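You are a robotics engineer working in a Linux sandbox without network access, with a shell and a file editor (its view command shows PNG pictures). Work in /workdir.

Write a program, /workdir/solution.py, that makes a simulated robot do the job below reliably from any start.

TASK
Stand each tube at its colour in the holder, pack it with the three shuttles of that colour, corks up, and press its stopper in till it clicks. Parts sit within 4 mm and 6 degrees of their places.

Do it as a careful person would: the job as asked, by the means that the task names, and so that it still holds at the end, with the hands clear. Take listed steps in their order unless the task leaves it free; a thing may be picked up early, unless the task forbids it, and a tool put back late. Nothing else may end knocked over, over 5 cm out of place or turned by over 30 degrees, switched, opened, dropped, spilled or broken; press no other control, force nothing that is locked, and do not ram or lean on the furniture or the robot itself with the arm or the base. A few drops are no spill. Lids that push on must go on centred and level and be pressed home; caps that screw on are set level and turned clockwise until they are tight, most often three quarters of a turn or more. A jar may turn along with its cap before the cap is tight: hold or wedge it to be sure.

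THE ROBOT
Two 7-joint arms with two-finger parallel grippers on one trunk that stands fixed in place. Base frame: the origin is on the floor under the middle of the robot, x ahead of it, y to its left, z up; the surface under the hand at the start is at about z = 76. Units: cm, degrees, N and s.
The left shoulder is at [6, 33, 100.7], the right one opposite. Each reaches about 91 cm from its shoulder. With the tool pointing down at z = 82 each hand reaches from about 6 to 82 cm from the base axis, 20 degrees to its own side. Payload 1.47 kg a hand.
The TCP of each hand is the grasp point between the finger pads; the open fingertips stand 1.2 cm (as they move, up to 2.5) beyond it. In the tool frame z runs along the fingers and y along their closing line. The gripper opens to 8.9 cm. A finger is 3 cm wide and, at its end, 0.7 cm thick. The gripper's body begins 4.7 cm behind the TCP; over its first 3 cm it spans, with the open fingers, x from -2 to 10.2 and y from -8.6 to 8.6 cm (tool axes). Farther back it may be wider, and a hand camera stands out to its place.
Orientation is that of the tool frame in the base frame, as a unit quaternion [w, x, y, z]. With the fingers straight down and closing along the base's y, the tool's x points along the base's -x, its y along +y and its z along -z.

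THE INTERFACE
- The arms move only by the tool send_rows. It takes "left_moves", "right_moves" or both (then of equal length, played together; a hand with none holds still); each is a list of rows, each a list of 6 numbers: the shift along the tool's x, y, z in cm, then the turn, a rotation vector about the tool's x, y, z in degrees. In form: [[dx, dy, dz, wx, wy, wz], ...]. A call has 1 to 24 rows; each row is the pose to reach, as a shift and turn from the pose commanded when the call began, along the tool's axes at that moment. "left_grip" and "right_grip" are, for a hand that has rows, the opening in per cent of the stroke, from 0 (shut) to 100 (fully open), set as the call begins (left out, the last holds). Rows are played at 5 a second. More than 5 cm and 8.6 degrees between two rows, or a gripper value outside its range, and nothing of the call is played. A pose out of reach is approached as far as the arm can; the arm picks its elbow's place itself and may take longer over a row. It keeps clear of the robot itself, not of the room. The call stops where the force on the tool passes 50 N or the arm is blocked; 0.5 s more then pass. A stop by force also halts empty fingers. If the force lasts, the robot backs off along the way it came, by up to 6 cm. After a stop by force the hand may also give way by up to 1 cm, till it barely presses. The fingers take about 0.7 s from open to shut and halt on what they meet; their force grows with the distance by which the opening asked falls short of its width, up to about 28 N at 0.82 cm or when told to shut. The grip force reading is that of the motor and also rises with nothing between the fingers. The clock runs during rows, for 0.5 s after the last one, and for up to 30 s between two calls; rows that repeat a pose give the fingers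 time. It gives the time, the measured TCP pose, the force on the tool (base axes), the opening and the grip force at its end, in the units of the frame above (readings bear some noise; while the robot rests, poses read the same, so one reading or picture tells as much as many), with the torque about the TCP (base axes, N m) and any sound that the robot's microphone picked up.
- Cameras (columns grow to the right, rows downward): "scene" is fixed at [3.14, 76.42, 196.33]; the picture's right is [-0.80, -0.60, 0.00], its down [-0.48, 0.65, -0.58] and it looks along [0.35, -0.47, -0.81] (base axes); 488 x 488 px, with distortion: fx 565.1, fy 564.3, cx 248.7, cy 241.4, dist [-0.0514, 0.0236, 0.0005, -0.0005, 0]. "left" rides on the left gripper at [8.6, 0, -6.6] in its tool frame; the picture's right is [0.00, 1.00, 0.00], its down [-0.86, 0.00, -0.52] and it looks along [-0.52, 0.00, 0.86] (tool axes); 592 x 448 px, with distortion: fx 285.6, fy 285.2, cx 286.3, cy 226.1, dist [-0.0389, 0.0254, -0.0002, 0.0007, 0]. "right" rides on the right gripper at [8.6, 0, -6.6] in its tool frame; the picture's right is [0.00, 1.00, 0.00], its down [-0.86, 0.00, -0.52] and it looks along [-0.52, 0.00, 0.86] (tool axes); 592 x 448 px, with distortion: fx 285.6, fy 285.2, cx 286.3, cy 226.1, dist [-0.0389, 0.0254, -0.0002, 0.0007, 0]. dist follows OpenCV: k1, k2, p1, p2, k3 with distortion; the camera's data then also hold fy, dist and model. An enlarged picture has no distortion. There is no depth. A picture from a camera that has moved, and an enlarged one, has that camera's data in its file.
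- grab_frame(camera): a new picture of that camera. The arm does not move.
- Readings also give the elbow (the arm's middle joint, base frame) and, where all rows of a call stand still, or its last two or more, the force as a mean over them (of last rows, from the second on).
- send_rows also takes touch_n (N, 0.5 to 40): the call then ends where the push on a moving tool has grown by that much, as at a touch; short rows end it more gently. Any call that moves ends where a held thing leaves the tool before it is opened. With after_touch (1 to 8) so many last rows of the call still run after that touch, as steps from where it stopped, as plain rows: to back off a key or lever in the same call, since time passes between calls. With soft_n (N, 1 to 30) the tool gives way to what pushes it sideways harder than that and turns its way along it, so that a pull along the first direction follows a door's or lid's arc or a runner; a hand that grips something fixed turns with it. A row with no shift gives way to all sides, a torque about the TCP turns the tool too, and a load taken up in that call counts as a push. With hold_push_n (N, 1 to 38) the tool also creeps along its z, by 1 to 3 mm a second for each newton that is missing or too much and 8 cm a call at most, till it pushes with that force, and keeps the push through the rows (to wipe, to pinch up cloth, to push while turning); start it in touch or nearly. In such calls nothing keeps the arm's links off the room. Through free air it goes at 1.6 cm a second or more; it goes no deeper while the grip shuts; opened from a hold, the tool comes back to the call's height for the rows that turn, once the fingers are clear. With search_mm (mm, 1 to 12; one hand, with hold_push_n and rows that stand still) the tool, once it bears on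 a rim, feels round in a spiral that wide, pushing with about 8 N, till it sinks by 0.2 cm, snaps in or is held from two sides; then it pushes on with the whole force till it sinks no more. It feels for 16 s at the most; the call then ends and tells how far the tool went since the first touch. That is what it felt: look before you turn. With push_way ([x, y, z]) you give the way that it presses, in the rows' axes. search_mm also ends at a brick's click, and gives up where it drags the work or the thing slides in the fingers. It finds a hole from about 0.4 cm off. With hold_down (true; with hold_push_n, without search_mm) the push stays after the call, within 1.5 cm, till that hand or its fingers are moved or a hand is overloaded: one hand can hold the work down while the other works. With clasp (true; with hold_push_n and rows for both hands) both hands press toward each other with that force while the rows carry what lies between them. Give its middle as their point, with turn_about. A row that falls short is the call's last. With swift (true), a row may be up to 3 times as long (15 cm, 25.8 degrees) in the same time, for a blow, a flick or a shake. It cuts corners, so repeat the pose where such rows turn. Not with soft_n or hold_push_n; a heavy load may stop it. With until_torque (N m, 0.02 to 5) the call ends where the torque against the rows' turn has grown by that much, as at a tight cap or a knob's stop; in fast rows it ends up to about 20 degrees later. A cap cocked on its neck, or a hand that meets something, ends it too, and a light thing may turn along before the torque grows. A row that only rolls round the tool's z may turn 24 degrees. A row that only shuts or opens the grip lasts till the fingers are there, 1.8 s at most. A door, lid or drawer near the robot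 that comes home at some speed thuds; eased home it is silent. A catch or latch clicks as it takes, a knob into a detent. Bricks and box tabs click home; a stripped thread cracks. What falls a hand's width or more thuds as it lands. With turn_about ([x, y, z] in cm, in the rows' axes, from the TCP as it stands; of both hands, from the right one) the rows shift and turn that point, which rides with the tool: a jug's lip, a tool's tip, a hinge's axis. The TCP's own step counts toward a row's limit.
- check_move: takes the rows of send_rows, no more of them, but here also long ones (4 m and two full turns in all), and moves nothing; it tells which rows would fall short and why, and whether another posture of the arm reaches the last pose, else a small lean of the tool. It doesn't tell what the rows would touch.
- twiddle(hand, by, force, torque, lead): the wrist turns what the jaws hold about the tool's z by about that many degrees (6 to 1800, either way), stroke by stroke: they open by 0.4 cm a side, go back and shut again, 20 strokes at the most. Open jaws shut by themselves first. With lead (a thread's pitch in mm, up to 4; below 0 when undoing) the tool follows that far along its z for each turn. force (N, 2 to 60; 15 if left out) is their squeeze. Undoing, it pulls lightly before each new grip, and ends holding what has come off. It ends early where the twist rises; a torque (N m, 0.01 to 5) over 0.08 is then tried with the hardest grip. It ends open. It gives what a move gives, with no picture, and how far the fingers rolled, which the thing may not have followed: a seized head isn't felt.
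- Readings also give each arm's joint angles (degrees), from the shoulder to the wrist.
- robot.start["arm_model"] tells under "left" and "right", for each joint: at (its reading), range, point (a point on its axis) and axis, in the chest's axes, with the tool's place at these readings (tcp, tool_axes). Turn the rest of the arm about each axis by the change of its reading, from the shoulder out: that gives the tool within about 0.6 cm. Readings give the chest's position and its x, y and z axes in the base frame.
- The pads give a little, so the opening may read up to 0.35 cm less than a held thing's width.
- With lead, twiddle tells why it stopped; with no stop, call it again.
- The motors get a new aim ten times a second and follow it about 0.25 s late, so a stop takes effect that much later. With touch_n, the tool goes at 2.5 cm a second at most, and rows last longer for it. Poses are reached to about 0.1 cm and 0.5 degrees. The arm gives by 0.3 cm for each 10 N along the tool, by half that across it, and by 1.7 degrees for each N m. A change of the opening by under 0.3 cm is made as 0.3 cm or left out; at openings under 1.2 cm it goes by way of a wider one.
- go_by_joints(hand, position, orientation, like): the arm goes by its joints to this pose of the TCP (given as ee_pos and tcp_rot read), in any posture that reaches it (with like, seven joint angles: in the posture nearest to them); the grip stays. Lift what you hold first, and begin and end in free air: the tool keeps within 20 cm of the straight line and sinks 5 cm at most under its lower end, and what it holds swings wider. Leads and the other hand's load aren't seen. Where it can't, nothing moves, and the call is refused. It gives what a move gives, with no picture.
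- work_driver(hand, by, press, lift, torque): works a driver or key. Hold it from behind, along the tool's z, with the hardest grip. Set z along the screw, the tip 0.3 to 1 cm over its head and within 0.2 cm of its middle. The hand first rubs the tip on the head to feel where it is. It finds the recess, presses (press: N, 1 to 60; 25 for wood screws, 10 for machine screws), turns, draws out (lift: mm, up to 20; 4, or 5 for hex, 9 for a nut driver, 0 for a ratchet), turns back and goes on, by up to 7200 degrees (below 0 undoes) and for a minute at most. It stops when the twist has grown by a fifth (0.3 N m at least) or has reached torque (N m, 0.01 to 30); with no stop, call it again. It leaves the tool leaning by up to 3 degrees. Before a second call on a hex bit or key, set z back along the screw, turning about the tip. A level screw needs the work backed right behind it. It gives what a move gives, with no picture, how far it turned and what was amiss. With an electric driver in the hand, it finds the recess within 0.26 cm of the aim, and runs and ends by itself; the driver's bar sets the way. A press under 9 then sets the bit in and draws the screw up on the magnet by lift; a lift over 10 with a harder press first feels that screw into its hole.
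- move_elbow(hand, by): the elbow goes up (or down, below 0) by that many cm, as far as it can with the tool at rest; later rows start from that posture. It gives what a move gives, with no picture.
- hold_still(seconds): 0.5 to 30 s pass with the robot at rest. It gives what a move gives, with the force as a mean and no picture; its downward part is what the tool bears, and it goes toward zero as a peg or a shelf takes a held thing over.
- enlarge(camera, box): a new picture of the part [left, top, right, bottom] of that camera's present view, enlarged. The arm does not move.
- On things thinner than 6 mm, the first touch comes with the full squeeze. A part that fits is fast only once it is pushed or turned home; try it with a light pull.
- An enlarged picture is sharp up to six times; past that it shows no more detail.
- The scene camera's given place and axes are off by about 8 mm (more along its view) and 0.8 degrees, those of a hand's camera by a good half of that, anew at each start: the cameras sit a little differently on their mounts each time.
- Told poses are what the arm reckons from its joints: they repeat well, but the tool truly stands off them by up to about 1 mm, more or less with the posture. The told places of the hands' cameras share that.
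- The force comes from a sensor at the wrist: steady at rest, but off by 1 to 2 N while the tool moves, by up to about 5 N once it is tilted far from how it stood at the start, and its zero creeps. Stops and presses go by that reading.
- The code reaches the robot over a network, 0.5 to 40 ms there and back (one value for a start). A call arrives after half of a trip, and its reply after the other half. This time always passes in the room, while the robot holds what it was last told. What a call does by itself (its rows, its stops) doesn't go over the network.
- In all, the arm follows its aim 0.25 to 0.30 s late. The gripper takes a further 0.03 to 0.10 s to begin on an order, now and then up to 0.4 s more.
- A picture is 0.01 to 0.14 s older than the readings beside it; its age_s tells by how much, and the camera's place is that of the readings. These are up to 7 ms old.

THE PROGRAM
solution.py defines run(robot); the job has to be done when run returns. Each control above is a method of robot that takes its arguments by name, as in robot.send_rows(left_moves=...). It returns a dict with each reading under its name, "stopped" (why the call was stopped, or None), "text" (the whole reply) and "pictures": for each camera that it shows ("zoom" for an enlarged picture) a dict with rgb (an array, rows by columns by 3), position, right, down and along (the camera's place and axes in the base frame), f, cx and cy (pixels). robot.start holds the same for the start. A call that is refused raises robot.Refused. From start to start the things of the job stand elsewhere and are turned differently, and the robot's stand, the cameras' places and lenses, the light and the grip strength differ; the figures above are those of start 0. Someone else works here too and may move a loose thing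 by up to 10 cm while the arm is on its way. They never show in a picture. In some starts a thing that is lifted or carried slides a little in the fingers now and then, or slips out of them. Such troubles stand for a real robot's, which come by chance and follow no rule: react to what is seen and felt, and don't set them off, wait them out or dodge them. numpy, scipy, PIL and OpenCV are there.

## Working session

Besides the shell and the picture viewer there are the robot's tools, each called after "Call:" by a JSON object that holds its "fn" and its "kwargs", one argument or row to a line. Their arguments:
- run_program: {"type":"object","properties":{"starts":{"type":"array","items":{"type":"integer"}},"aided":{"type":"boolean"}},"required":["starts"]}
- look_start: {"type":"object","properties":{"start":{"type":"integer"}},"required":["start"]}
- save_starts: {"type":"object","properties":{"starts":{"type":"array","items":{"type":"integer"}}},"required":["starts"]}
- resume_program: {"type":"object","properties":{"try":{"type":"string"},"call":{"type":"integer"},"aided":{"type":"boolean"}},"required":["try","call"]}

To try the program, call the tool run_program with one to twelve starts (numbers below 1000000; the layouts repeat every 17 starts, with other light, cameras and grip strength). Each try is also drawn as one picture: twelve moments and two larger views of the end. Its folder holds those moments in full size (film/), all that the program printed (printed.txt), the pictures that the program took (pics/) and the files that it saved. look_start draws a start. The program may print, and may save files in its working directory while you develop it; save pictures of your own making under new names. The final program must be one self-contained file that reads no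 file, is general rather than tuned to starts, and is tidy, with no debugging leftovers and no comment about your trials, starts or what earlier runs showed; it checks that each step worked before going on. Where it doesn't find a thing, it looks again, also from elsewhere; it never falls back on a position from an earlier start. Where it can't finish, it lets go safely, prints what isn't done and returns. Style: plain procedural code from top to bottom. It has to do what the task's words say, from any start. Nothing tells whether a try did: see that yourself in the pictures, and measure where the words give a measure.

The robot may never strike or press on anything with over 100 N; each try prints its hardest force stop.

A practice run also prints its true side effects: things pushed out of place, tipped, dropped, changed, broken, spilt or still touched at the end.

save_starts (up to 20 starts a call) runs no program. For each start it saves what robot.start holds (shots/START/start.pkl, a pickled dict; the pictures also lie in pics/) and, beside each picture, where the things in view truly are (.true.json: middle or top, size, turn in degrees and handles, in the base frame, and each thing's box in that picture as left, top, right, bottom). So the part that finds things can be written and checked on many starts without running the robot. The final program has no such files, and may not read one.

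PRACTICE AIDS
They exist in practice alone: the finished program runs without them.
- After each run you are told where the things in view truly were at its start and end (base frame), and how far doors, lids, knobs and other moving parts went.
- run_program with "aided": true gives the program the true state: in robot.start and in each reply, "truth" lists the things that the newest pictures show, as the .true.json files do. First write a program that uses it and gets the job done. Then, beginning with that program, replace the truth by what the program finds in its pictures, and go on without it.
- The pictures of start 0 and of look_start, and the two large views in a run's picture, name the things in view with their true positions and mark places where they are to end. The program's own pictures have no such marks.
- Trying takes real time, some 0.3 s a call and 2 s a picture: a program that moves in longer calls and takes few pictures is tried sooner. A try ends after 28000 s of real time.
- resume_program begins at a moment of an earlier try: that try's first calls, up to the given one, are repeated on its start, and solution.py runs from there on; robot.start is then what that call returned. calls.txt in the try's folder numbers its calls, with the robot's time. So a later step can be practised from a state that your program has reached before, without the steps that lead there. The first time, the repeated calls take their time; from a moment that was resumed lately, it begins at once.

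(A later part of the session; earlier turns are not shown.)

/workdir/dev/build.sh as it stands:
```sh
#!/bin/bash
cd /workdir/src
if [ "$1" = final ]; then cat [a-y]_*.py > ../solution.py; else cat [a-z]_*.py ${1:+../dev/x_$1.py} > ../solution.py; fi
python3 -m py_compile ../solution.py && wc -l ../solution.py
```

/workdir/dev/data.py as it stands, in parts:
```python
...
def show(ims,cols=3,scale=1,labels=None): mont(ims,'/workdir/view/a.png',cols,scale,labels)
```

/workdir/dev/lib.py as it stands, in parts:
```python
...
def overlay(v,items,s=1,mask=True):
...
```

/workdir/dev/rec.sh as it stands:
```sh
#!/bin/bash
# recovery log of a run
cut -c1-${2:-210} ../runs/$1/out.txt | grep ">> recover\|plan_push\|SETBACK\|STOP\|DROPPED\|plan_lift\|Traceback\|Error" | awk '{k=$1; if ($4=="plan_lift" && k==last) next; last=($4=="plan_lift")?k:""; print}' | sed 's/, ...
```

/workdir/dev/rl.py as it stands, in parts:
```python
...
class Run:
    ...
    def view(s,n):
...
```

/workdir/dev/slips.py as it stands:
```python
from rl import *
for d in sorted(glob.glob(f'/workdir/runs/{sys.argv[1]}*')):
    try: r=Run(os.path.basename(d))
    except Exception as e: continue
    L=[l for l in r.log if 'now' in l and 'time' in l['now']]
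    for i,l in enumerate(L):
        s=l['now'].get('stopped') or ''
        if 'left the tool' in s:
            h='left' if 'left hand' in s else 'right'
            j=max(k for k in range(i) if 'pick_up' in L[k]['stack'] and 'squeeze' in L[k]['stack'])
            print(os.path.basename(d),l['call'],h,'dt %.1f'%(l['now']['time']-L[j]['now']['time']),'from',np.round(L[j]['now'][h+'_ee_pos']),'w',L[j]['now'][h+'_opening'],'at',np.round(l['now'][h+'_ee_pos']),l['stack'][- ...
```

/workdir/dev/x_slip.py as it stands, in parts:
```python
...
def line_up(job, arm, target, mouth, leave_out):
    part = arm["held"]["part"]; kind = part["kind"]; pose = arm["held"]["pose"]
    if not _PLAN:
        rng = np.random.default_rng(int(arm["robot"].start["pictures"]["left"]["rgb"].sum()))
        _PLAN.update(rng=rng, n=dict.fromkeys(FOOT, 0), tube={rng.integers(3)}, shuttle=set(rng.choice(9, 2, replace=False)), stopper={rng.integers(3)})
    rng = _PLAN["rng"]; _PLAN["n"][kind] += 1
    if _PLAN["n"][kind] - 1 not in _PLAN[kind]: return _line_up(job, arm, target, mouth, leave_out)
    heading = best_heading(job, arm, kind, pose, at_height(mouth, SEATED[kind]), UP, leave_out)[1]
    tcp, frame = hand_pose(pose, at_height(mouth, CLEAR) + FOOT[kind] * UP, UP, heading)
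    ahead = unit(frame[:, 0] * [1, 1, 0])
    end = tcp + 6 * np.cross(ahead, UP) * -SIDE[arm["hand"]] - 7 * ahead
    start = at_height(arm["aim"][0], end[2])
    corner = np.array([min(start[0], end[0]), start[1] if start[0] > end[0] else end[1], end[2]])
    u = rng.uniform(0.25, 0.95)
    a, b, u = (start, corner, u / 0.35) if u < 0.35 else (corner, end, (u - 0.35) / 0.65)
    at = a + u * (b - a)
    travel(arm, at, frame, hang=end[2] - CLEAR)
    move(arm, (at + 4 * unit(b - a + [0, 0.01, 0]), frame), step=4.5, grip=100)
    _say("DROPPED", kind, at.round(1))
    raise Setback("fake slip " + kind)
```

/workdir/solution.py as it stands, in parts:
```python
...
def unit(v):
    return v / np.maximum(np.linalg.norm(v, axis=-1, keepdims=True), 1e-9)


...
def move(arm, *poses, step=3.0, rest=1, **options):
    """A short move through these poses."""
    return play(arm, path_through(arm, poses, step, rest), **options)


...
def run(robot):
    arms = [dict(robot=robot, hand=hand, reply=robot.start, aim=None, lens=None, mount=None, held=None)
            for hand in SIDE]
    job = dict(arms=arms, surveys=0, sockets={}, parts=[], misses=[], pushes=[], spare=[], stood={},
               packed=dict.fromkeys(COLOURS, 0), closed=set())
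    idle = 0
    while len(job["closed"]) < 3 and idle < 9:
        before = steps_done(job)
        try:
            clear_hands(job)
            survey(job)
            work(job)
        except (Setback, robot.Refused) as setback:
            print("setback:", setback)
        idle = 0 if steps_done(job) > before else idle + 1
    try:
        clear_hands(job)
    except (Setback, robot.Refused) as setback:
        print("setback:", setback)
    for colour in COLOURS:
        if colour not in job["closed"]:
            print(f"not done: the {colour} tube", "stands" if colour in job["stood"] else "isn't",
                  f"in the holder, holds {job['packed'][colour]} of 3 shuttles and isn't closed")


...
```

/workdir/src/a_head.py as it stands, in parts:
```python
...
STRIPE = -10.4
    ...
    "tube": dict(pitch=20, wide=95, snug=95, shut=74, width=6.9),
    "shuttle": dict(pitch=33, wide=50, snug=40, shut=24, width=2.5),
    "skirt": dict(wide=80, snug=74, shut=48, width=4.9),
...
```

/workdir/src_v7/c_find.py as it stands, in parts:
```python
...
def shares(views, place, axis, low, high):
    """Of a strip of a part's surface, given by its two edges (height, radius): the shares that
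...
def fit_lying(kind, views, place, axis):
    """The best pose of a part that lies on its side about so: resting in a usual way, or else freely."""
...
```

```bash
cd /workdir/dev; ./rec.sh 037_start200 150 | head -5; python3 - <<'E'
from rl import *
r=Run('037_start200')
for l in r.log:
    if 'now' in l and 'time' in l['now'] and 'lift_away' in l['stack'] and ('squeeze' in l['stack'] or 'shift' in l['stack']):
        h='left' if 'left_moves' in l['kw'] else 'right'; n=l['now']
        print(l['call'],l['stack'][-4:-2],np.round(n[h+'_ee_pos'],1),n[h+'_opening'],n[h+'_gripper_force'],n[h+'_contact_force'],l['heard'],(n['stopped'] or '')[:30])
E
```

```text
[46 t557 p12] >> recover <shuttle green [54.09  4.77 80.88] lean 73.3 s0.55>
[60 t603 p14] plan_lift -> [right, [-3.6   0.    2.55] p-104.0 r0.0, -73.33, [[ 55.1  -26.99  80.6 ]
[94 t654 p14] >> recover <shuttle green [ 55.54 -30.56  78.05] lean 104.0 s0.55>
[103 t664 p16] plan_lift -> [right, [-0.2  0.   1.9] p89.0 r0.0, -79.77, [[ 63.95 -23.38  85.35]
[135 t716 p16] Traceback (most recent call last):
70 ['take', 'squeeze'] [54.6  0.4 81.2] 4.91 16.4 [0.4, 0.1, 0.3] [] 
71 ['take', 'shift'] [54.6  0.4 84.2] 4.91 16.3 [0.4, -0.2, -0.3] [] 
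83 ['lift_away', 'shift'] [ 55.2 -27.   80.5] 4.91 16.5 [0.4, -0.2, 0.3] [] stopped in row 7 (right hand):
84 ['let_go', 'squeeze'] [ 55.2 -27.   80.5] 7.08 0.0 [0.5, -0.2, 0.0] [] 
111 ['take', 'squeeze'] [ 55.4 -31.4  79.3] 2.65 16.5 [0.4, -0.4, 0.1] [] 
112 ['take', 'shift'] [ 55.4 -31.4  82.3] 2.65 15.9 [0.4, -0.2, -0.1] [] 
127 ['lift_away', 'shift'] [ 63.9 -23.4  85.4] 2.65 15.9 [0.6, -0.7, 0.5] [] stopped in row 7 (right hand):
128 ['let_go', 'squeeze'] [ 63.9 -23.4  85.4] 4.44 0.0 [0.8, -0.6, -0.2] [] 
```

```bash
cd /workdir; sed -i 's/snug=40, shut=24, width=2.5)/snug=40, shut=24, width=2.57)/' src/a_head.py; rm -rf src_v7; cp -r src src_v7; cd dev; for a in 01 02 03; do python3 slips.py $a 2>&1 | sed "s/\['.*'\]//" | cut -c1-110; done
```

```text
013_start108 128 right dt 2.9 from [ 50. -25.  86.] w 2.51 at [ 46. -25. 105.]  2.15
013_start108 340 right dt 5.3 from [ 67. -42.  86.] w 2.48 at [ 52. -11. 105.]  2.11
015_start125 551 left dt 49.2 from [47. 41. 81.] w 2.3 at [ 50.   9. 110.]  0.06
015_start127 434 right dt 8.1 from [ 70. -22.  86.] w 2.48 at [ 55. -10. 105.]  2.11
015_start129 119 left dt 2.5 from [68. 41. 91.] w 6.89 at [ 68.  41. 110.]  6.55
017_start132 528 left dt 2.7 from [50. 47. 81.] w 2.35 at [ 50.  47. 100.]  0.0
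017_start140 95 left dt 3.9 from [60. 21. 91.] w 6.83 at [ 59.   8. 110.]  6.51
028_start170 85 left dt 1.6 from [59. 41. 91.] w 6.8 at [59. 41. 96.]  6.53
028_start170 367 right dt 2.6 from [ 59. -12.  86.] w 2.55 at [ 59. -12. 105.]  2.18
028_start174 378 right dt 5.2 from [ 59. -22.  86.] w 2.48 at [ 51.  -9. 105.]  2.12
028_start177 329 right dt 2.2 from [ 63. -34.  86.] w 2.55 at [ 63. -34. 103.]  2.13
028_start177 454 right dt 5.7 from [ 73. -43.  86.] w 2.55 at [ 55. -27. 105.]  2.13
032_start186 59 left dt 2.4 from [68. 30. 91.] w 6.8 at [ 68.  30. 110.]  6.51
032_start186 329 right dt 4.7 from [ 60. -22.  86.] w 2.48 at [ 60.  -8. 105.]  2.12
032_start189 122 left dt 2.4 from [68. 41. 91.] w 6.84 at [ 68.  41. 110.]  6.56
032_start192 617 right dt 5.2 from [ 67. -43.  86.] w 2.48 at [ 51. -31. 105.]  2.12
033_start205 192 left dt 62.1 from [64. 28. 91.] w 6.88 at [ 33.  14. 100.]  6.43
```

```bash
cd /workdir/dev; python3 - <<'E'
s=open('x_slip.py').read()
s=s.replace("stopper={rng.integers(3)})","stopper=set())").replace("u = rng.uniform(0.25, 0.95)","u = max(rng.uniform(-0.35, 0.7), 0)")
s=s.replace("move(arm, (at + 4 * unit(b - a + [0, 0.01, 0]), frame)","move(arm, (at + (4 if u else 1) * unit(b - a + [0, 0.01, 0]), frame)")
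open('x_slip.py','w').write(s)
E
./build.sh slip; sed -i 's/idle < 9:/idle < 4:/' ../solution.py; grep -c "idle < 4" ../solution.py; timeout 300 python3 mock2.py "[0]" | cut -c1-8 | tr '\n' ' '
```

```text
1491 ../solution.py
1
0 15 j6  1 15 j6  2 15 j6  3 15 j6  4 15 j6  5 15 j6  6 15 j6  7 15 j6  8 15 j6  9 15 j6  10 15 j6 11 15 j6 12 15 j6 13 15 j6 14 15 j6 15 15 j6 16 15 j6 
```

Call:
{"fn": "run_program", "kwargs": {
  "starts": [208,209,210,211,212,213,214,215],
  "aided": true
}}

```text
start 208: the program ran to its end; ended at 1292 s after 924 calls; force stops 0; side effects: none; picture: runs/038_start208/film.png
truly, at the start (base frame, cm): tube holder middle [52.8, 1.4, 77.8], turned 163.0 degrees; short green tube middle [59.7, 21.1, 84.4], turned -87.0 degrees; green-band shuttle middle [46.1, -20.0, 80.9], turned 131.0 degrees; green-band shuttle middle [58.9, -37.2, 81.1], turned 88.0 degrees; green-band shuttle middle [66.9, -29.6, 81.1], turned 88.0 degrees; short blue tube middle [58.7, 40.1, 84.4], turned -87.0 degrees; blue-band shuttle middle [50.6, -32.8, 81.1], turned 5.0 degrees; blue-band shuttle middle [59.4, -21.6, 81.1], turned 88.0 degrees; blue-band shuttle middle [66.7, -37.4, 81.1], turned 88.0 degrees; short red tube middle [59.2, 30.6, 84.4], turned -87.0 degrees; red-band shuttle middle [49.0, -41.6, 80.9], turned -14.0 degrees; red-band shuttle middle [59.1, -29.4, 81.1], turned 88.0 degrees; red-band shuttle middle [68.5, -21.8, 81.1], turned 175.0 degrees; white tube stopper middle [45.6, 41.2, 78.0], turned -83.0 degrees; white tube stopper middle [50.5, 30.2, 78.0], turned 93.0 degrees; white tube stopper middle [48.0, 18.5, 78.0], turned 37.0 degrees
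truly, at the end (base frame, cm): tube holder middle [52.8, 1.4, 77.8], turned 163.0 degrees; short green tube middle [61.9, -1.4, 84.8], turned -43.0 degrees; short blue tube middle [52.9, 1.4, 84.8], turned -152.0 degrees; short red tube middle [43.8, 4.2, 84.8], turned -159.0 degrees; white tube stopper middle [43.8, 4.2, 92.9], turned -132.0 degrees; white tube stopper middle [52.9, 1.4, 92.9], turned 27.0 degrees; white tube stopper middle [61.9, -1.4, 92.9], turned -13.0 degrees; tube board middle [54.9, 30.4, 76.4], turned -87.0 degrees; shuttle board middle [59.1, -29.4, 76.4], turned -92.0 degrees
['no hand can take the shuttle']

start 209: the program ran to its end; ended at 1963 s after 1390 calls; force stops 0; side effects: none; picture: runs/038_start209/film.png
truly, at the start (base frame, cm): tube holder middle [53.1, 3.0, 77.8], turned -6.0 degrees; short green tube middle [57.6, 21.5, 84.4], turned -7.0 degrees; green-band shuttle middle [50.6, -20.6, 81.1], turned 88.0 degrees; green-band shuttle middle [57.8, -36.4, 81.1], turned 88.0 degrees; green-band shuttle middle [65.9, -28.9, 81.1], turned 88.0 degrees; short blue tube middle [58.8, 41.0, 84.4], turned -90.0 degrees; blue-band shuttle middle [50.3, -28.4, 81.1], turned 88.0 degrees; blue-band shuttle middle [58.4, -20.8, 81.1], turned 88.0 degrees; blue-band shuttle middle [67.3, -42.1, 80.8], turned 35.0 degrees; short red tube middle [58.8, 31.5, 84.4], turned -90.0 degrees; red-band shuttle middle [49.3, -39.7, 81.1], turned 76.0 degrees; red-band shuttle middle [58.1, -28.6, 81.1], turned 88.0 degrees; red-band shuttle middle [66.2, -21.1, 81.1], turned 88.0 degrees; white tube stopper middle [49.1, 45.4, 78.0], turned 133.0 degrees; white tube stopper middle [50.1, 31.5, 78.0],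 turned 90.0 degrees; white tube stopper middle [47.5, 18.5, 78.0], turned 109.0 degrees
truly, at the end (base frame, cm): tube holder middle [53.1, 3.0, 77.8], turned -6.0 degrees; short green tube middle [43.7, 4.0, 84.8], turned -117.0 degrees; short blue tube middle [53.2, 3.0, 84.8], turned -155.0 degrees; short red tube middle [62.6, 1.9, 84.8], turned -113.0 degrees; red-band shuttle middle [58.0, 10.9, 80.0], turned -140.0 degrees; red-band shuttle middle [62.6, 1.9, 81.9], turned 135.0 degrees; red-band shuttle middle [62.7, 1.8, 84.4], turned -47.0 degrees; white tube stopper middle [53.2, 3.0, 92.9], turned 96.0 degrees; white tube stopper middle [50.1, 31.5, 78.0], turned 90.0 degrees; white tube stopper middle [43.7, 4.0, 92.9], turned 56.0 degrees; tube board middle [54.5, 31.5, 76.4], turned -90.0 degrees; shuttle board middle [58.1, -28.6, 76.4], turned -92.0 degrees
not done: the red tube stands in the holder, holds 2 of 3 shuttles and isn't closed
['stopped in row 5 (right hand', 'stopped in row 5 (right hand', 'stopped in row 4 (left hand)', "the shuttle isn't where it w"]

start 210: the program ran to its end; ended at 1395 s after 983 calls; force stops 0; side effects: none; picture: runs/038_start210/film.png
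truly, at the start (base frame, cm): tube holder middle [54.9, -1.5, 77.8], turned 3.0 degrees; short green tube middle [58.8, 20.9, 84.4], turned -89.0 degrees; green-band shuttle middle [50.8, -25.1, 81.1], turned -104.0 degrees; green-band shuttle middle [60.1, -42.5, 81.1], turned 93.0 degrees; green-band shuttle middle [67.5, -34.3, 81.1], turned 93.0 degrees; short blue tube middle [58.5, 39.9, 84.4], turned -89.0 degrees; blue-band shuttle middle [51.9, -35.2, 81.1], turned 93.0 degrees; blue-band shuttle middle [59.2, -26.9, 81.1], turned 93.0 degrees; blue-band shuttle middle [67.9, -42.0, 81.1], turned 93.0 degrees; short red tube middle [58.6, 30.4, 84.4], turned -89.0 degrees; red-band shuttle middle [50.9, -43.8, 81.1], turned 152.0 degrees; red-band shuttle middle [59.7, -34.7, 81.1], turned 93.0 degrees; red-band shuttle middle [67.0, -26.5, 81.1], turned 93.0 degrees; white tube stopper middle [46.9, 40.6, 78.0], turned -90.0 degrees; white tube stopper middle [49.9, 30.3, 78.0], turned 91.0 degrees; white tube stopper middle [49.3, 17.7, 78.0], turned -180.0 degrees
truly, at the end (base frame, cm): tube holder middle [55.0, -1.5, 77.8], turned 3.0 degrees; short green tube middle [45.5, -2.0, 84.8], turned -118.0 degrees; short blue tube middle [55.0, -1.4, 84.8], turned 159.0 degrees; short red tube middle [64.4, -1.0, 84.8], turned -167.0 degrees; white tube stopper middle [64.4, -1.0, 92.9], turned -167.0 degrees; white tube stopper middle [55.0, -1.4, 92.9], turned 23.0 degrees; white tube stopper middle [45.5, -2.0, 92.9], turned -166.0 degrees; tube board middle [54.3, 30.3, 76.4], turned -89.0 degrees; shuttle board middle [59.7, -34.7, 76.4], turned -87.0 degrees
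["the shuttle isn't where it w", "the fallen shuttle isn't whe"]

start 211: the program ran to its end; ended at 1638 s after 1120 calls; force stops 0; side effects: none; picture: runs/038_start211/film.png
truly, at the start (base frame, cm): tube holder middle [57.8, -5.7, 77.8], turned -44.0 degrees; short green tube middle [63.2, 16.8, 84.4], turned -92.0 degrees; green-band shuttle middle [55.2, -26.7, 81.1], turned 90.0 degrees; green-band shuttle middle [63.0, -42.3, 81.1], turned 90.0 degrees; green-band shuttle middle [70.8, -34.5, 81.1], turned 90.0 degrees; short blue tube middle [64.0, 35.7, 84.4], turned -92.0 degrees; blue-band shuttle middle [55.2, -34.5, 81.1], turned 90.0 degrees; blue-band shuttle middle [63.0, -26.7, 81.1], turned 90.0 degrees; blue-band shuttle middle [72.7, -43.0, 81.1], turned 24.0 degrees; short red tube middle [63.6, 26.2, 84.4], turned -92.0 degrees; red-band shuttle middle [55.2, -42.3, 81.1], turned 90.0 degrees; red-band shuttle middle [63.0, -34.5, 81.1], turned 90.0 degrees; red-band shuttle middle [74.0, -26.1, 81.1], turned -100.0 degrees; white tube stopper middle [55.3, 36.1, 78.0], turned 88.0 degrees; white tube stopper middle [51.7, 24.5, 78.0], turned -1.0 degrees; white tube stopper middle [52.1, 14.9, 78.0], turned 163.0 degrees
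truly, at the end (base frame, cm): tube holder middle [57.8, -5.7, 77.8], turned -44.0 degrees; short green tube middle [50.8, 0.9, 84.8], turned -89.0 degrees; short blue tube middle [57.8, -5.7, 84.8], turned -132.0 degrees; short red tube middle [64.6, -12.3, 84.8], turned -100.0 degrees; white tube stopper middle [50.8, 0.9, 92.9], turned 12.0 degrees; white tube stopper middle [64.6, -12.3, 92.9], turned -64.0 degrees; white tube stopper middle [57.8, -5.7, 92.9], turned 112.0 degrees; shuttle board middle [63.0, -34.5, 76.4], turned -90.0 degrees; tube board middle [59.3, 26.4, 76.4], turned -92.0 degrees
['the fallen shuttle had to be']

start 212: the program ran to its end; ended at 1441 s after 1011 calls; force stops 0; side effects: none; picture: runs/038_start212/film.png
truly, at the start (base frame, cm): tube holder middle [57.1, 11.3, 77.8], turned 6.0 degrees; short green tube middle [63.8, 37.0, 84.4], turned -90.0 degrees; green-band shuttle middle [55.2, -6.7, 81.1], turned 90.0 degrees; green-band shuttle middle [63.0, -22.3, 81.1], turned 90.0 degrees; green-band shuttle middle [70.8, -14.5, 81.1], turned 90.0 degrees; short blue tube middle [63.8, 56.0, 84.4], turned -90.0 degrees; blue-band shuttle middle [54.4, -17.6, 81.1], turned 7.0 degrees; blue-band shuttle middle [63.0, -6.7, 81.1], turned 90.0 degrees; blue-band shuttle middle [70.8, -22.3, 81.1], turned 90.0 degrees; short red tube middle [63.8, 46.5, 84.4], turned -90.0 degrees; red-band shuttle middle [51.6, -27.5, 80.8], turned -60.0 degrees; red-band shuttle middle [63.0, -14.5, 81.1], turned 90.0 degrees; red-band shuttle middle [72.8, -1.2, 80.8], turned -34.0 degrees; white tube stopper middle [55.1, 56.0, 78.0], turned 90.0 degrees; white tube stopper middle [55.1, 46.5, 78.0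], turned 90.0 degrees; white tube stopper middle [55.1, 37.0, 78.0], turned 90.0 degrees
truly, at the end (base frame, cm): tube holder middle [57.1, 11.3, 77.8], turned 6.0 degrees; short green tube middle [47.7, 10.3, 84.8], turned -16.0 degrees; short blue tube middle [57.1, 11.3, 84.8], turned -135.0 degrees; short red tube middle [66.6, 12.3, 84.8], turned -144.0 degrees; white tube stopper middle [57.1, 11.3, 92.9], turned 5.0 degrees; white tube stopper middle [47.7, 10.3, 92.9], turned 12.0 degrees; white tube stopper middle [66.6, 12.3, 92.9], turned 25.0 degrees; tube board middle [59.5, 46.5, 76.4], turned -90.0 degrees
["the tube isn't where it was"]

start 213: the program ran to its end; ended at 720 s after 457 calls; force stops 0; side effects: none; picture: runs/038_start213/film.png
truly, at the start (base frame, cm): tube holder middle [63.3, 15.2, 77.8], turned -151.0 degrees; short green tube middle [68.5, 36.6, 84.4], turned -91.0 degrees; green-band shuttle middle [60.4, -5.0, 81.1], turned 7.0 degrees; green-band shuttle middle [68.0, -22.3, 81.1], turned 90.0 degrees; green-band shuttle middle [75.8, -14.5, 81.1], turned 90.0 degrees; short blue tube middle [68.8, 55.6, 84.4], turned -91.0 degrees; blue-band shuttle middle [58.5, -15.9, 81.1], turned -32.0 degrees; blue-band shuttle middle [68.0, -6.7, 81.1], turned 90.0 degrees; blue-band shuttle middle [78.5, -26.9, 80.8], turned 100.0 degrees; short red tube middle [68.6, 46.1, 84.4], turned -91.0 degrees; red-band shuttle middle [56.5, -26.1, 80.8], turned 32.0 degrees; red-band shuttle middle [68.0, -14.5, 81.1], turned 90.0 degrees; red-band shuttle middle [79.2, -1.8, 80.8], turned 91.0 degrees; white tube stopper middle [60.1, 55.7, 78.0], turned 89.0 degrees; white tube stopper middle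 [59.9, 46.2, 78.0], turned 89.0 degrees; white tube stopper middle [59.8, 36.7, 78.0], turned 89.0 degrees
truly, at the end (base frame, cm): tube holder middle [63.3, 15.2, 77.8], turned -151.0 degrees; short green tube middle [71.6, 19.8, 84.8], turned -141.0 degrees; green-band shuttle middle [60.4, -5.0, 81.1], turned 7.0 degrees; green-band shuttle middle [68.0, -22.3, 81.1], turned 90.0 degrees; green-band shuttle middle [75.8, -14.5, 81.1], turned 90.0 degrees; short blue tube middle [63.4, 15.1, 84.8], turned -128.0 degrees; blue-band shuttle middle [58.5, -15.9, 81.1], turned -32.0 degrees; blue-band shuttle middle [68.0, -6.7, 81.1], turned 90.0 degrees; blue-band shuttle middle [78.5, -26.9, 80.8], turned 100.0 degrees; short red tube middle [69.5, 37.5, 84.4], turned 139.0 degrees; red-band shuttle middle [56.5, -26.1, 80.8], turned 32.0 degrees; red-band shuttle middle [68.0, -14.5, 81.1], turned 90.0 degrees; red-band shuttle middle [79.2, -1.8, 80.8], turned 91.0 degrees; white tube stopper middle [60.1, 55.7, 78.0], turned 89.0 degrees; white tube stopper middle [59.8, 46.3, 78.0], turned 90.0 degrees; white tube stopper middle [59.8, 36.7, 78.0], turned 89.0 degrees
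not done: the red tube isn't in the holder, holds 0 of 3 shuttles and isn't closed
not done: the green tube stands in the holder, holds 0 of 3 shuttles and isn't closed
not done: the blue tube stands in the holder, holds 0 of 3 shuttles and isn't closed
["the tube isn't where it was", "the tube isn't where it was", "the tube isn't where it was", "the tube isn't where it was", "the tube isn't where it was"]

start 214: the program ran to its end; ended at 1301 s after 916 calls; force stops 0; side effects: none; picture: runs/038_start214/film.png
truly, at the start (base frame, cm): tube holder middle [65.6, 0.3, 77.8], turned -174.0 degrees; short green tube middle [68.5, 21.8, 84.4], turned -89.0 degrees; green-band shuttle middle [55.3, -18.5, 80.8], turned 76.0 degrees; green-band shuttle middle [68.0, -37.3, 81.1], turned 90.0 degrees; green-band shuttle middle [78.9, -31.8, 81.1], turned -81.0 degrees; short blue tube middle [68.1, 40.8, 84.4], turned -89.0 degrees; blue-band shuttle middle [60.2, -29.5, 81.1], turned 90.0 degrees; blue-band shuttle middle [65.6, -18.7, 81.1], turned 146.0 degrees; blue-band shuttle middle [79.4, -41.1, 80.8], turned -59.0 degrees; short red tube middle [68.3, 31.3, 84.4], turned -89.0 degrees; red-band shuttle middle [56.7, -41.0, 80.8], turned 29.0 degrees; red-band shuttle middle [68.0, -29.5, 81.1], turned 90.0 degrees; red-band shuttle middle [78.0, -21.6, 81.1], turned -177.0 degrees; white tube stopper middle [59.4, 40.6, 78.0], turned 91.0 degrees; white tube stopper middle [59.6, 31.1, 78.0], turned 91.0 degrees; white tube stopper middle [59.8, 21.6, 78.0], turned 91.0 degrees
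truly, at the end (base frame, cm): tube holder middle [65.7, 0.2, 77.8], turned -174.0 degrees; short green tube middle [75.2, 1.1, 84.8], turned -128.0 degrees; short blue tube middle [65.7, 0.2, 84.8], turned -149.0 degrees; short red tube middle [56.2, -0.7, 84.8], turned -92.0 degrees; white tube stopper middle [56.2, -0.7, 92.9], turned 12.0 degrees; white tube stopper middle [75.2, 1.1, 92.9], turned 32.0 degrees; white tube stopper middle [65.7, 0.2, 92.9], turned 75.0 degrees; tube board middle [64.0, 31.2, 76.4], turned -89.0 degrees; shuttle board middle [68.0, -29.5, 76.4], turned -90.0 degrees
[]

start 215: the program ran to its end; ended at 598 s after 390 calls; force stops 0; side effects: none; picture: runs/038_start215/film.png
truly, at the start (base frame, cm): tube holder middle [58.5, 5.2, 77.8], turned 145.0 degrees; short green tube middle [58.9, 25.6, 84.4], turned -88.0 degrees; green-band shuttle middle [47.6, -12.6, 80.9], turned 178.0 degrees; green-band shuttle middle [58.0, -32.3, 81.1], turned 90.0 degrees; green-band shuttle middle [65.8, -24.5, 81.1], turned 90.0 degrees; short blue tube middle [59.8, 44.4, 84.4], turned 5.0 degrees; blue-band shuttle middle [50.2, -24.5, 81.1], turned 90.0 degrees; blue-band shuttle middle [58.0, -16.7, 81.1], turned 90.0 degrees; blue-band shuttle middle [65.8, -32.3, 81.1], turned 90.0 degrees; short red tube middle [58.6, 35.1, 84.4], turned -88.0 degrees; red-band shuttle middle [48.4, -33.3, 81.1], turned -44.0 degrees; red-band shuttle middle [58.0, -24.5, 81.1], turned 90.0 degrees; red-band shuttle middle [65.8, -16.7, 81.1], turned 90.0 degrees; white tube stopper middle [47.1, 45.8, 78.0], turned -135.0 degrees; white tube stopper middle [45.6, 34.7, 78.0], turned -73.0 degrees; white tube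 stopper middle [50.2, 25.3, 78.0], turned 92.0 degrees
truly, at the end (base frame, cm): tube holder middle [58.5, 5.2, 77.8], turned 145.0 degrees; short green tube middle [61.4, 11.3, 82.6], turned -174.0 degrees; green-band shuttle middle [47.6, -12.6, 80.9], turned 178.0 degrees; green-band shuttle middle [58.0, -32.3, 81.1], turned 90.0 degrees; green-band shuttle middle [65.8, -24.5, 81.1], turned 90.0 degrees; short blue tube middle [59.9, 44.4, 84.4], turned 5.0 degrees; blue-band shuttle middle [50.2, -24.5, 81.1], turned 90.0 degrees; blue-band shuttle middle [58.0, -16.7, 81.1], turned 90.0 degrees; blue-band shuttle middle [65.8, -32.3, 81.1], turned 90.0 degrees; short red tube middle [50.7, 10.5, 84.8], turned -153.0 degrees; red-band shuttle middle [48.4, -33.3, 81.1], turned -44.0 degrees; red-band shuttle middle [58.0, -24.5, 81.1], turned 90.0 degrees; red-band shuttle middle [65.8, -16.7, 81.1], turned 90.0 degrees; white tube stopper middle [47.1, 45.8, 78.0], turned -135.0 degrees; white tube stopper middle [45.6, 34.7, 78.0], turned -73.0 degrees; white tube stopper middle [50.2, 25.3, 78.0], turned 92.0 degrees
not done: the red tube stands in the holder, holds 0 of 3 shuttles and isn't closed
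not done: the green tube isn't in the holder, holds 0 of 3 shuttles and isn't closed
not done: the blue tube isn't in the holder, holds 0 of 3 shuttles and isn't closed
["the socket isn't where it sh", "the socket isn't where it sh", "the socket isn't where it sh", "the socket isn't where it sh"]
```

```bash
cd /workdir/dev; ./build.sh final; grep -v "fit_held\|line_up\|lower_in\|plan_grip\|calibrate\|<shuttle\|<stopper\|>> \(survey\|clear\|stand\)" ../runs/038_start213/out.txt | cut -c1-150 | sed -n 5,34p; grep -B3 "tube isn't" ../runs/038_start212/out.txt | cut -c1-150
```

```text
1414 ../solution.py
[46 t56 p12] >> pick_up <tube green [68.5  36.67 92.04] lean 0.0 s0.75> [71.76 19.82 79.61]
[53 t95 p14] find_standing tube -> [<tube green [68.47 36.58 92.03] lean 0.0 s0.69>]
[77 t127 p19] >> pick_up <tube red [68.65 46.18 92.04] lean 0.0 s0.64> [55.19 10.48 79.58]
[82 t134 p21] find_standing tube -> [<tube red [68.63 46.08 91.96] lean 0.0 s0.61>]
[91 t147 p22] ['heard: thud']
[91 t147 p22] DROPPED tube [ 63.5  46.1 110.4]
[91 t147 p22] SETBACK fake slip tube
[91 t147 p22] setback: fake slip tube
[144 t197 p36] world 227.7s {'red': array([55.2 , 10.49, 79.56]), 'blue': array([63.5 , 15.13, 79.58]), 'green': array([71.76, 19.82, 79.61])} 
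      <tube green [71.6  19.91 92.4 ] lean 0.0 s0.75> 
      <tube blue [68.8  55.71 92.03] lean 0.0 s0.65> 
      <tube red [75.88 34.25 80.35] lean 89.2 s0.63> 
[144 t197 p36] >> pick_up <tube blue [68.8  55.71 92.03] lean 0.0 s0.65> [63.5  15.13 79.58]
[149 t232 p38] find_standing tube -> [<tube blue [68.75 55.57 92.03] lean 0.0 s0.71>]
[174 t268 p43] >> recover <tube red [75.88 34.25 80.35] lean 89.2 s0.63>
[181 t277 p45] plan_lift -> [left, [ 1.8  0.  -1. ] p50.0 r0.0, 141.21, [[71.03 38.59 90.57], M], <tube red [68.47 36.58 92.41] lean 0.0 s0.63>]
[211 t332 p45] >> pick_up <tube red [68.47 36.58 92.41] lean 0.0 s0.63> [55.2  10.49 79.56]
[216 t338 p47] find_standing tube -> []
[216 t338 p47] SETBACK the tube isn't where it was
[216 t338 p47] setback: the tube isn't where it was
[270 t394 p61] world 271.8s {'red': array([55.24, 10.5 , 79.6 ]), 'blue': array([63.5 , 15.13, 79.58]), 'green': array([71.76, 19.82, 79.61])} 
      <tube green [71.6  19.91 92.4 ] lean 0.0 s0.75> 
      <tube blue [63.4  15.16 92.4 ] lean 0.0 s0.65> 
      <tube red [69.62 37.49 91.92] lean 0.0 s0.51> 
[270 t394 p61] >> pick_up <tube red [69.62 37.49 91.92] lean 0.0 s0.51> [55.24 10.5  79.6 ]
[275 t430 p63] find_standing tube -> []
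[275 t430 p63] SETBACK the tube isn't where it was
[275 t430 p63] setback: the tube isn't where it was
[327 t486 p77] world 284.0s {'red': array([55.15, 10.41, 79.58]), 'blue': array([63.5 , 15.13, 79.58]), 'green': array([71.76, 19.82, 79.61])} 
      <tube green [71.6  19.91 92.4 ] lean 0.0 s0.75> 
[211 t320 p45] >> pick_up <tube green [63.82 36.76 92.4 ] lean 0.0 s0.70> [47.72 10.05 79.59]
[211 t320 p45] plan_grip -> [left, [ 0.27  0.   -0.75] p20.0 r0.0, 3.72]
[216 t325 p47] find_standing tube -> []
[216 t325 p47] SETBACK the tube isn't where it was
[216 t325 p47] setback: the tube isn't where it was
```

```bash
cd /workdir/dev; python3 - <<'E'
from rl import *
r=Run('038_start213'); ims=[];lab=[]
for n in (44,45,62,63):
    im=overlay(r.view(n),[]); k=400/max(im.shape); ims.append(cv2.resize(im,None,fx=k,fy=k,interpolation=cv2.INTER_AREA)); lab.append(f"{n}")
    print([(t['centre'],t.get('tilt')) for t in r.shots[n]['now']['truth'] if 'red tube' in t['name']])
show(ims,2,1,lab)
E
```

```text
[([69.7, 38.9, 80.2], 90)]
[([69.7, 38.9, 80.2], 90)]
[([69.5, 37.5, 84.4], 180)]
[([69.5, 37.5, 84.4], 180)]
```

View /workdir/view/a.png

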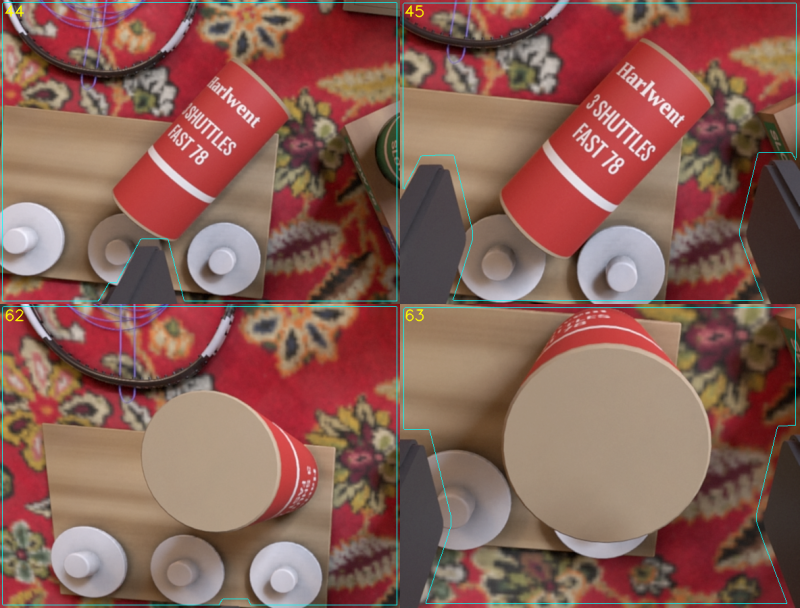

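```bash
cd /workdir/dev; grep -A4 "world" ../runs/038_start215/out.txt | grep "<tube" | tail -4; grep -A6 world ../runs/038_start209/out.txt | grep "<shuttle" | tail -3; ./rec.sh 038_start209 110 | tail -7; cat > t68.py <<'E'
from rl import *
import re
for d in sorted(glob.glob('/workdir/runs/03[3-8]_*')):
    txt=open(d+'/out.txt').read()
    R=re.findall(r"p(\d+)\] >> recover <tube (\w+) \[([^\]]*)\] lean (\S+)",txt)
    if not R: continue
    r=Run(os.path.basename(d))
    for n,c,p,ln in R[:1]:
        n=int(n); p=np.array(p.split(),float); vs=[r.view(n+1),r.view(n+2)]
        T=[t for t in r.shots[n+2]['now']['truth'] if c+' tube' in t['name']][0]; ax=unit(p-T['centre'])
        f=fit_lying('tube',vs,p,ax); pl,a=f['place'],f['axis']; out=[]
        for pose in((pl,a),(pl-15.2*a,-a)):
            out.append(np.array([shares(vs,*pose,(h-.1,3.5),(h+.1,3.5))[3] for h in STRIPE+np.linspace(-.9,.9,7)]).round(1))
        print(d[-3:],(pl-7.6*a-T['centre']).round(1),'kept' if a@ax>0 else 'FLIP',*out,flush=True)
E
timeout 200 python3 t68.py
```

```text
      <tube red [50.6  10.48 92.4 ] lean 0.0 s0.72> 
      <tube blue [59.8  44.39 92.04] lean 0.0 s0.68> 
      <tube red [50.6  10.48 92.4 ] lean 0.0 s0.72> 
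      <tube blue [59.8  44.4  92.01] lean 0.0 s0.71> 
      <shuttle red [57.98 -4.32 77.27] lean 103.4 s0.46> 
      <shuttle blue [ 64.02 -51.95  83.4 ] lean 0.0 s0.44> 
      <shuttle green [ 62.69 -23.86  78.08] lean 102.0 s0.41> 
[736 t1072 p164] SETBACK the shuttle isn't where it was
[828 t1200 p186] >> recover <shuttle red [57.98 -4.32 77.27] lean 103.4 s0.46>
[841 t1214 p188] plan_lift -> [right, [-3.6   0.    2.55] p-104.0 r0.0, -81.14, [[ 49.16 -39.95  80.68]
[869 t1257 p188] >> recover <shuttle red [ 49.73 -36.39  78.13] lean 104.0 s0.46>
[875 t1263 p190] plan_lift -> [right, [-0.2  0.   1.9] p89.0 r0.0, 82.87, [[57.95 21.61 85.42]
[941 t1352 p198] >> recover <shuttle green [ 62.69 -23.86  78.08] lean 102.0 s0.41>
[952 t1364 p200] plan_lift -> [right, [-0.2  0.   1.9] p89.0 r0.0, 18.50, [[57.95 21.61 85.42]
202 [0.  0.1 0.1] kept [0.  0.  0.1 0.9 0.9 0.1 0. ] [0.  0.  0.  0.  0.1 0.2 0.2]
203 [ 0.3 -0.1  0.1] kept [0.  0.  0.3 1.  1.  0.1 0. ] [0.  0.  0.  0.  0.1 0.3 0.3]
205 [ 0.   0.2 -0.1] kept [0.  0.  0.  0.1 0.6 0.3 0. ] [0.  0.  0.  0.  0.  0.1 0. ]
206 [-0.   0.4  0.3] FLIP [0.  0.3 1.  1.  0.2 0.  0. ] [0.  0.  0.  0.  0.  0.3 0.5]
204 [0.1 0.1 0.1] kept [0.  0.  0.1 0.9 0.9 0.  0. ] [0.  0.  0.  0.  0.  0.1 0. ]
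208 [ 0.1  0.1 -0.2] kept [0.  0.  0.3 1.  0.9 0.1 0. ] [0.  0.  0.  0.  0.3 0.3 0.3]
209 [0.2 0.2 0.1] kept [0.  0.  0.  0.9 0.9 0.2 0. ] [0.  0.  0.  0.  0.1 0.2 0.2]
211 [ 0.1  0.1 -0.4] kept [0.  0.  0.  0.3 1.  0.8 0. ] [0.  0.  0.  0.2 0.2 0.2 0.2]
212 [-0.  -0.2  0. ] kept [0.  0.  0.  1.  1.  0.1 0. ] [0.  0.  0.  0.  0.3 0.2 0.3]
213 [ 0.2 -0.   0.1] kept [0.  0.  0.  1.  1.  0.1 0. ] [0.  0.  0.  0.  0.4 0.6 0.6]
214 [-0.1 -0.2  0. ] kept [0.  0.  0.1 0.9 0.9 0.  0. ] [0.  0.  0.  0.  0.  0.1 0. ]
```

```bash
cd /workdir; ls; wc -l src/*.py solution.py; cat dev/build.sh; grep -n "def fit_lying" -A70 src/c_find.py
```

```text
__pycache__
dev
pics
runs
shots
solution.py
src
src_v1
src_v2
src_v3
src_v4
src_v5
src_v6
src_v7
start0
view
    93 src/a_head.py
   289 src/b_vision.py
   252 src/c_find.py
   382 src/d_motion.py
   398 src/e_job.py
    54 src/z_dev.py
  1414 solution.py
  2882 total
#!/bin/bash
cd /workdir/src
if [ "$1" = final ]; then cat [a-y]_*.py > ../solution.py; else cat [a-z]_*.py ${1:+../dev/x_$1.py} > ../solution.py; fi
python3 -m py_compile ../solution.py && wc -l ../solution.py
150:def fit_lying(kind, views, place, axis):
151-    """The best pose of a part that lies on its side about so: resting in a usual way, or else freely."""
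152-    ahead, (wide, long, widest, step), fits = unit(axis * [1, 1, 0]), PLAY[kind], []
153-    own = np.column_stack([UP, np.cross(ahead, UP), ahead])
154-    usual = [(at_height(place, height), unit(ahead + np.tan(np.radians(slope)) * UP), 0)
155-             for height, slope in RESTS[kind] if abs(height - place[2]) < 0.7]
156-    for *pose, free in usual + [(place, axis, 1)]:
157-        for share in (1, 0.4):
158-            axes = fan(pose[1], share * widest, share * step)
159-            axes = axes[abs(axes[:, 2] - pose[1][2]) < free + np.radians(share * step) / 2][:, None]
160-            steps = box_points((-0.4 * free, -wide, -long), (0.4 * free, wide, long), 0.4)
161-            places = pose[0] + PIVOT[kind] * (axes - pose[1]) + share * steps @ own.T
162-            pose = best_fit(kind, views, places, axes, (0.01 + 0.3 * free, 0.3, 0.3, 3, 3, 3), own, 2)
163-        fits.append((evidence(kind, views, *pose)[0] - 4 * len(views) * free, pose))
164-    place, axis = max(fits, key=lambda fit: fit[0])[1]
165-    if kind == "tube":
166-        ends = [(place, axis), (place - FOOT[kind] * axis, -axis)]
167-        place, axis = max(ends, key=lambda pose: shares(views, *pose, (STRIPE - 0.15, 3.5), (STRIPE + 0.15, 3.5))[3])
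168-    return judge(kind, views, place, axis)
169-
170-
171-def find_lying(kind, colour, views, middle, half, count):
172-    """The parts of a kind and colour that lie on their sides in a level square, the surest first."""
173-    x, y = (m + np.arange(-h, h, 0.25) for m, h in zip(middle, half))
174-    cells = np.stack(np.meshgrid(np.arange(len(x)), np.arange(len(y))), -1)
175-    turns = np.radians(np.arange(0, 360, 7.5))
176-    ways, tries = np.c_[np.cos(turns), np.sin(turns)], []
177-    for height, slope in RESTS[kind]:
178-        spots = np.stack(np.broadcast_arrays(x[None], y[:, None], height + 0.95 * WIDTH[kind]), -1)
179-        tints = sum(looks(view, spots) * (unit(view["at"] - spots)[..., 2] > 0.55) for view in views)
180-        tints = np.float32(np.log(0.15 + tints[[COLOURS.index(colour), 3]] / (tints[4] + 0.3)))
181-        tints = [cv2.GaussianBlur(tint, (0, 0), 0.7) + 2 for tint in tints]
182-        scores = np.array([sum(weight * sample(tints[pale], cells + 4 * (along * way + aside * way[::-1] * [-1, 1]))
183-                               for along, aside, pale, weight in PATTERN[kind]) for way in ways])
184-        peaks = (scores == maximum_filter(scores, 15, mode="wrap")) & (scores > 0.5 * scores.max())
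185-        for way, row, column in np.argwhere(peaks):
186-            axis = unit(np.r_[ways[way], np.tan(np.radians(slope))])
187-            tries.append((scores[way, row, column], np.array([x[column], y[row], height]), axis))
188-    tries.sort(key=lambda one: -one[0])
189-    tries = [(facing(views, spot - PIVOT[kind] * axis, 4), spot, axis) for _, spot, axis in tries[:count]]
190-    found = [fit_lying(kind, *one) for one in tries if one[0]]
191-    return distinct([part for part in found if part["score"] > SURE[kind] and part["colour"] == colour])
192-
193-
194-def distinct(parts):
195-    kept = []
196-    for part in sorted(parts, key=lambda part: -part["score"]):
197-        room = 2.0 if part["kind"] == "shuttle" else 5.0
198-        if all(np.linalg.norm(part["place"] - other["place"]) > room for other in kept):
199-            kept.append(part)
200-    return kept
201-
202-
203-def blot_out(view, kind, place, axis):
204-    """The view without what this part covers."""
205-    first, second = square_to(axis)
206-    t = np.linspace(0, 2 * np.pi, 36)[:, None]
207-    points = [place + h * axis + (r + 0.1) * (np.cos(t) * first + np.sin(t) * second)
208-              for h, r in SHAPES[kind]["profile"]]
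209-    sees = view["sees"].copy()
210-    cv2.fillConvexPoly(sees, cv2.convexHull(project(view, np.concatenate(points)).astype(np.int32)), 0)
211-    return dict(view, sees=sees)
212-
213-
214-def from_hand(view):
215-    """The view in the tool's frame."""
216-    return dict(view, at=view["frame"].T @ (view["at"] - view["tcp"]), axes=view["frame"].T @ view["axes"])
217-
218-
219-def fit_held(kind, views, held):
220-    """A part's pose in the tool frame, and its score. It may have slid or swung between the pads."""
```

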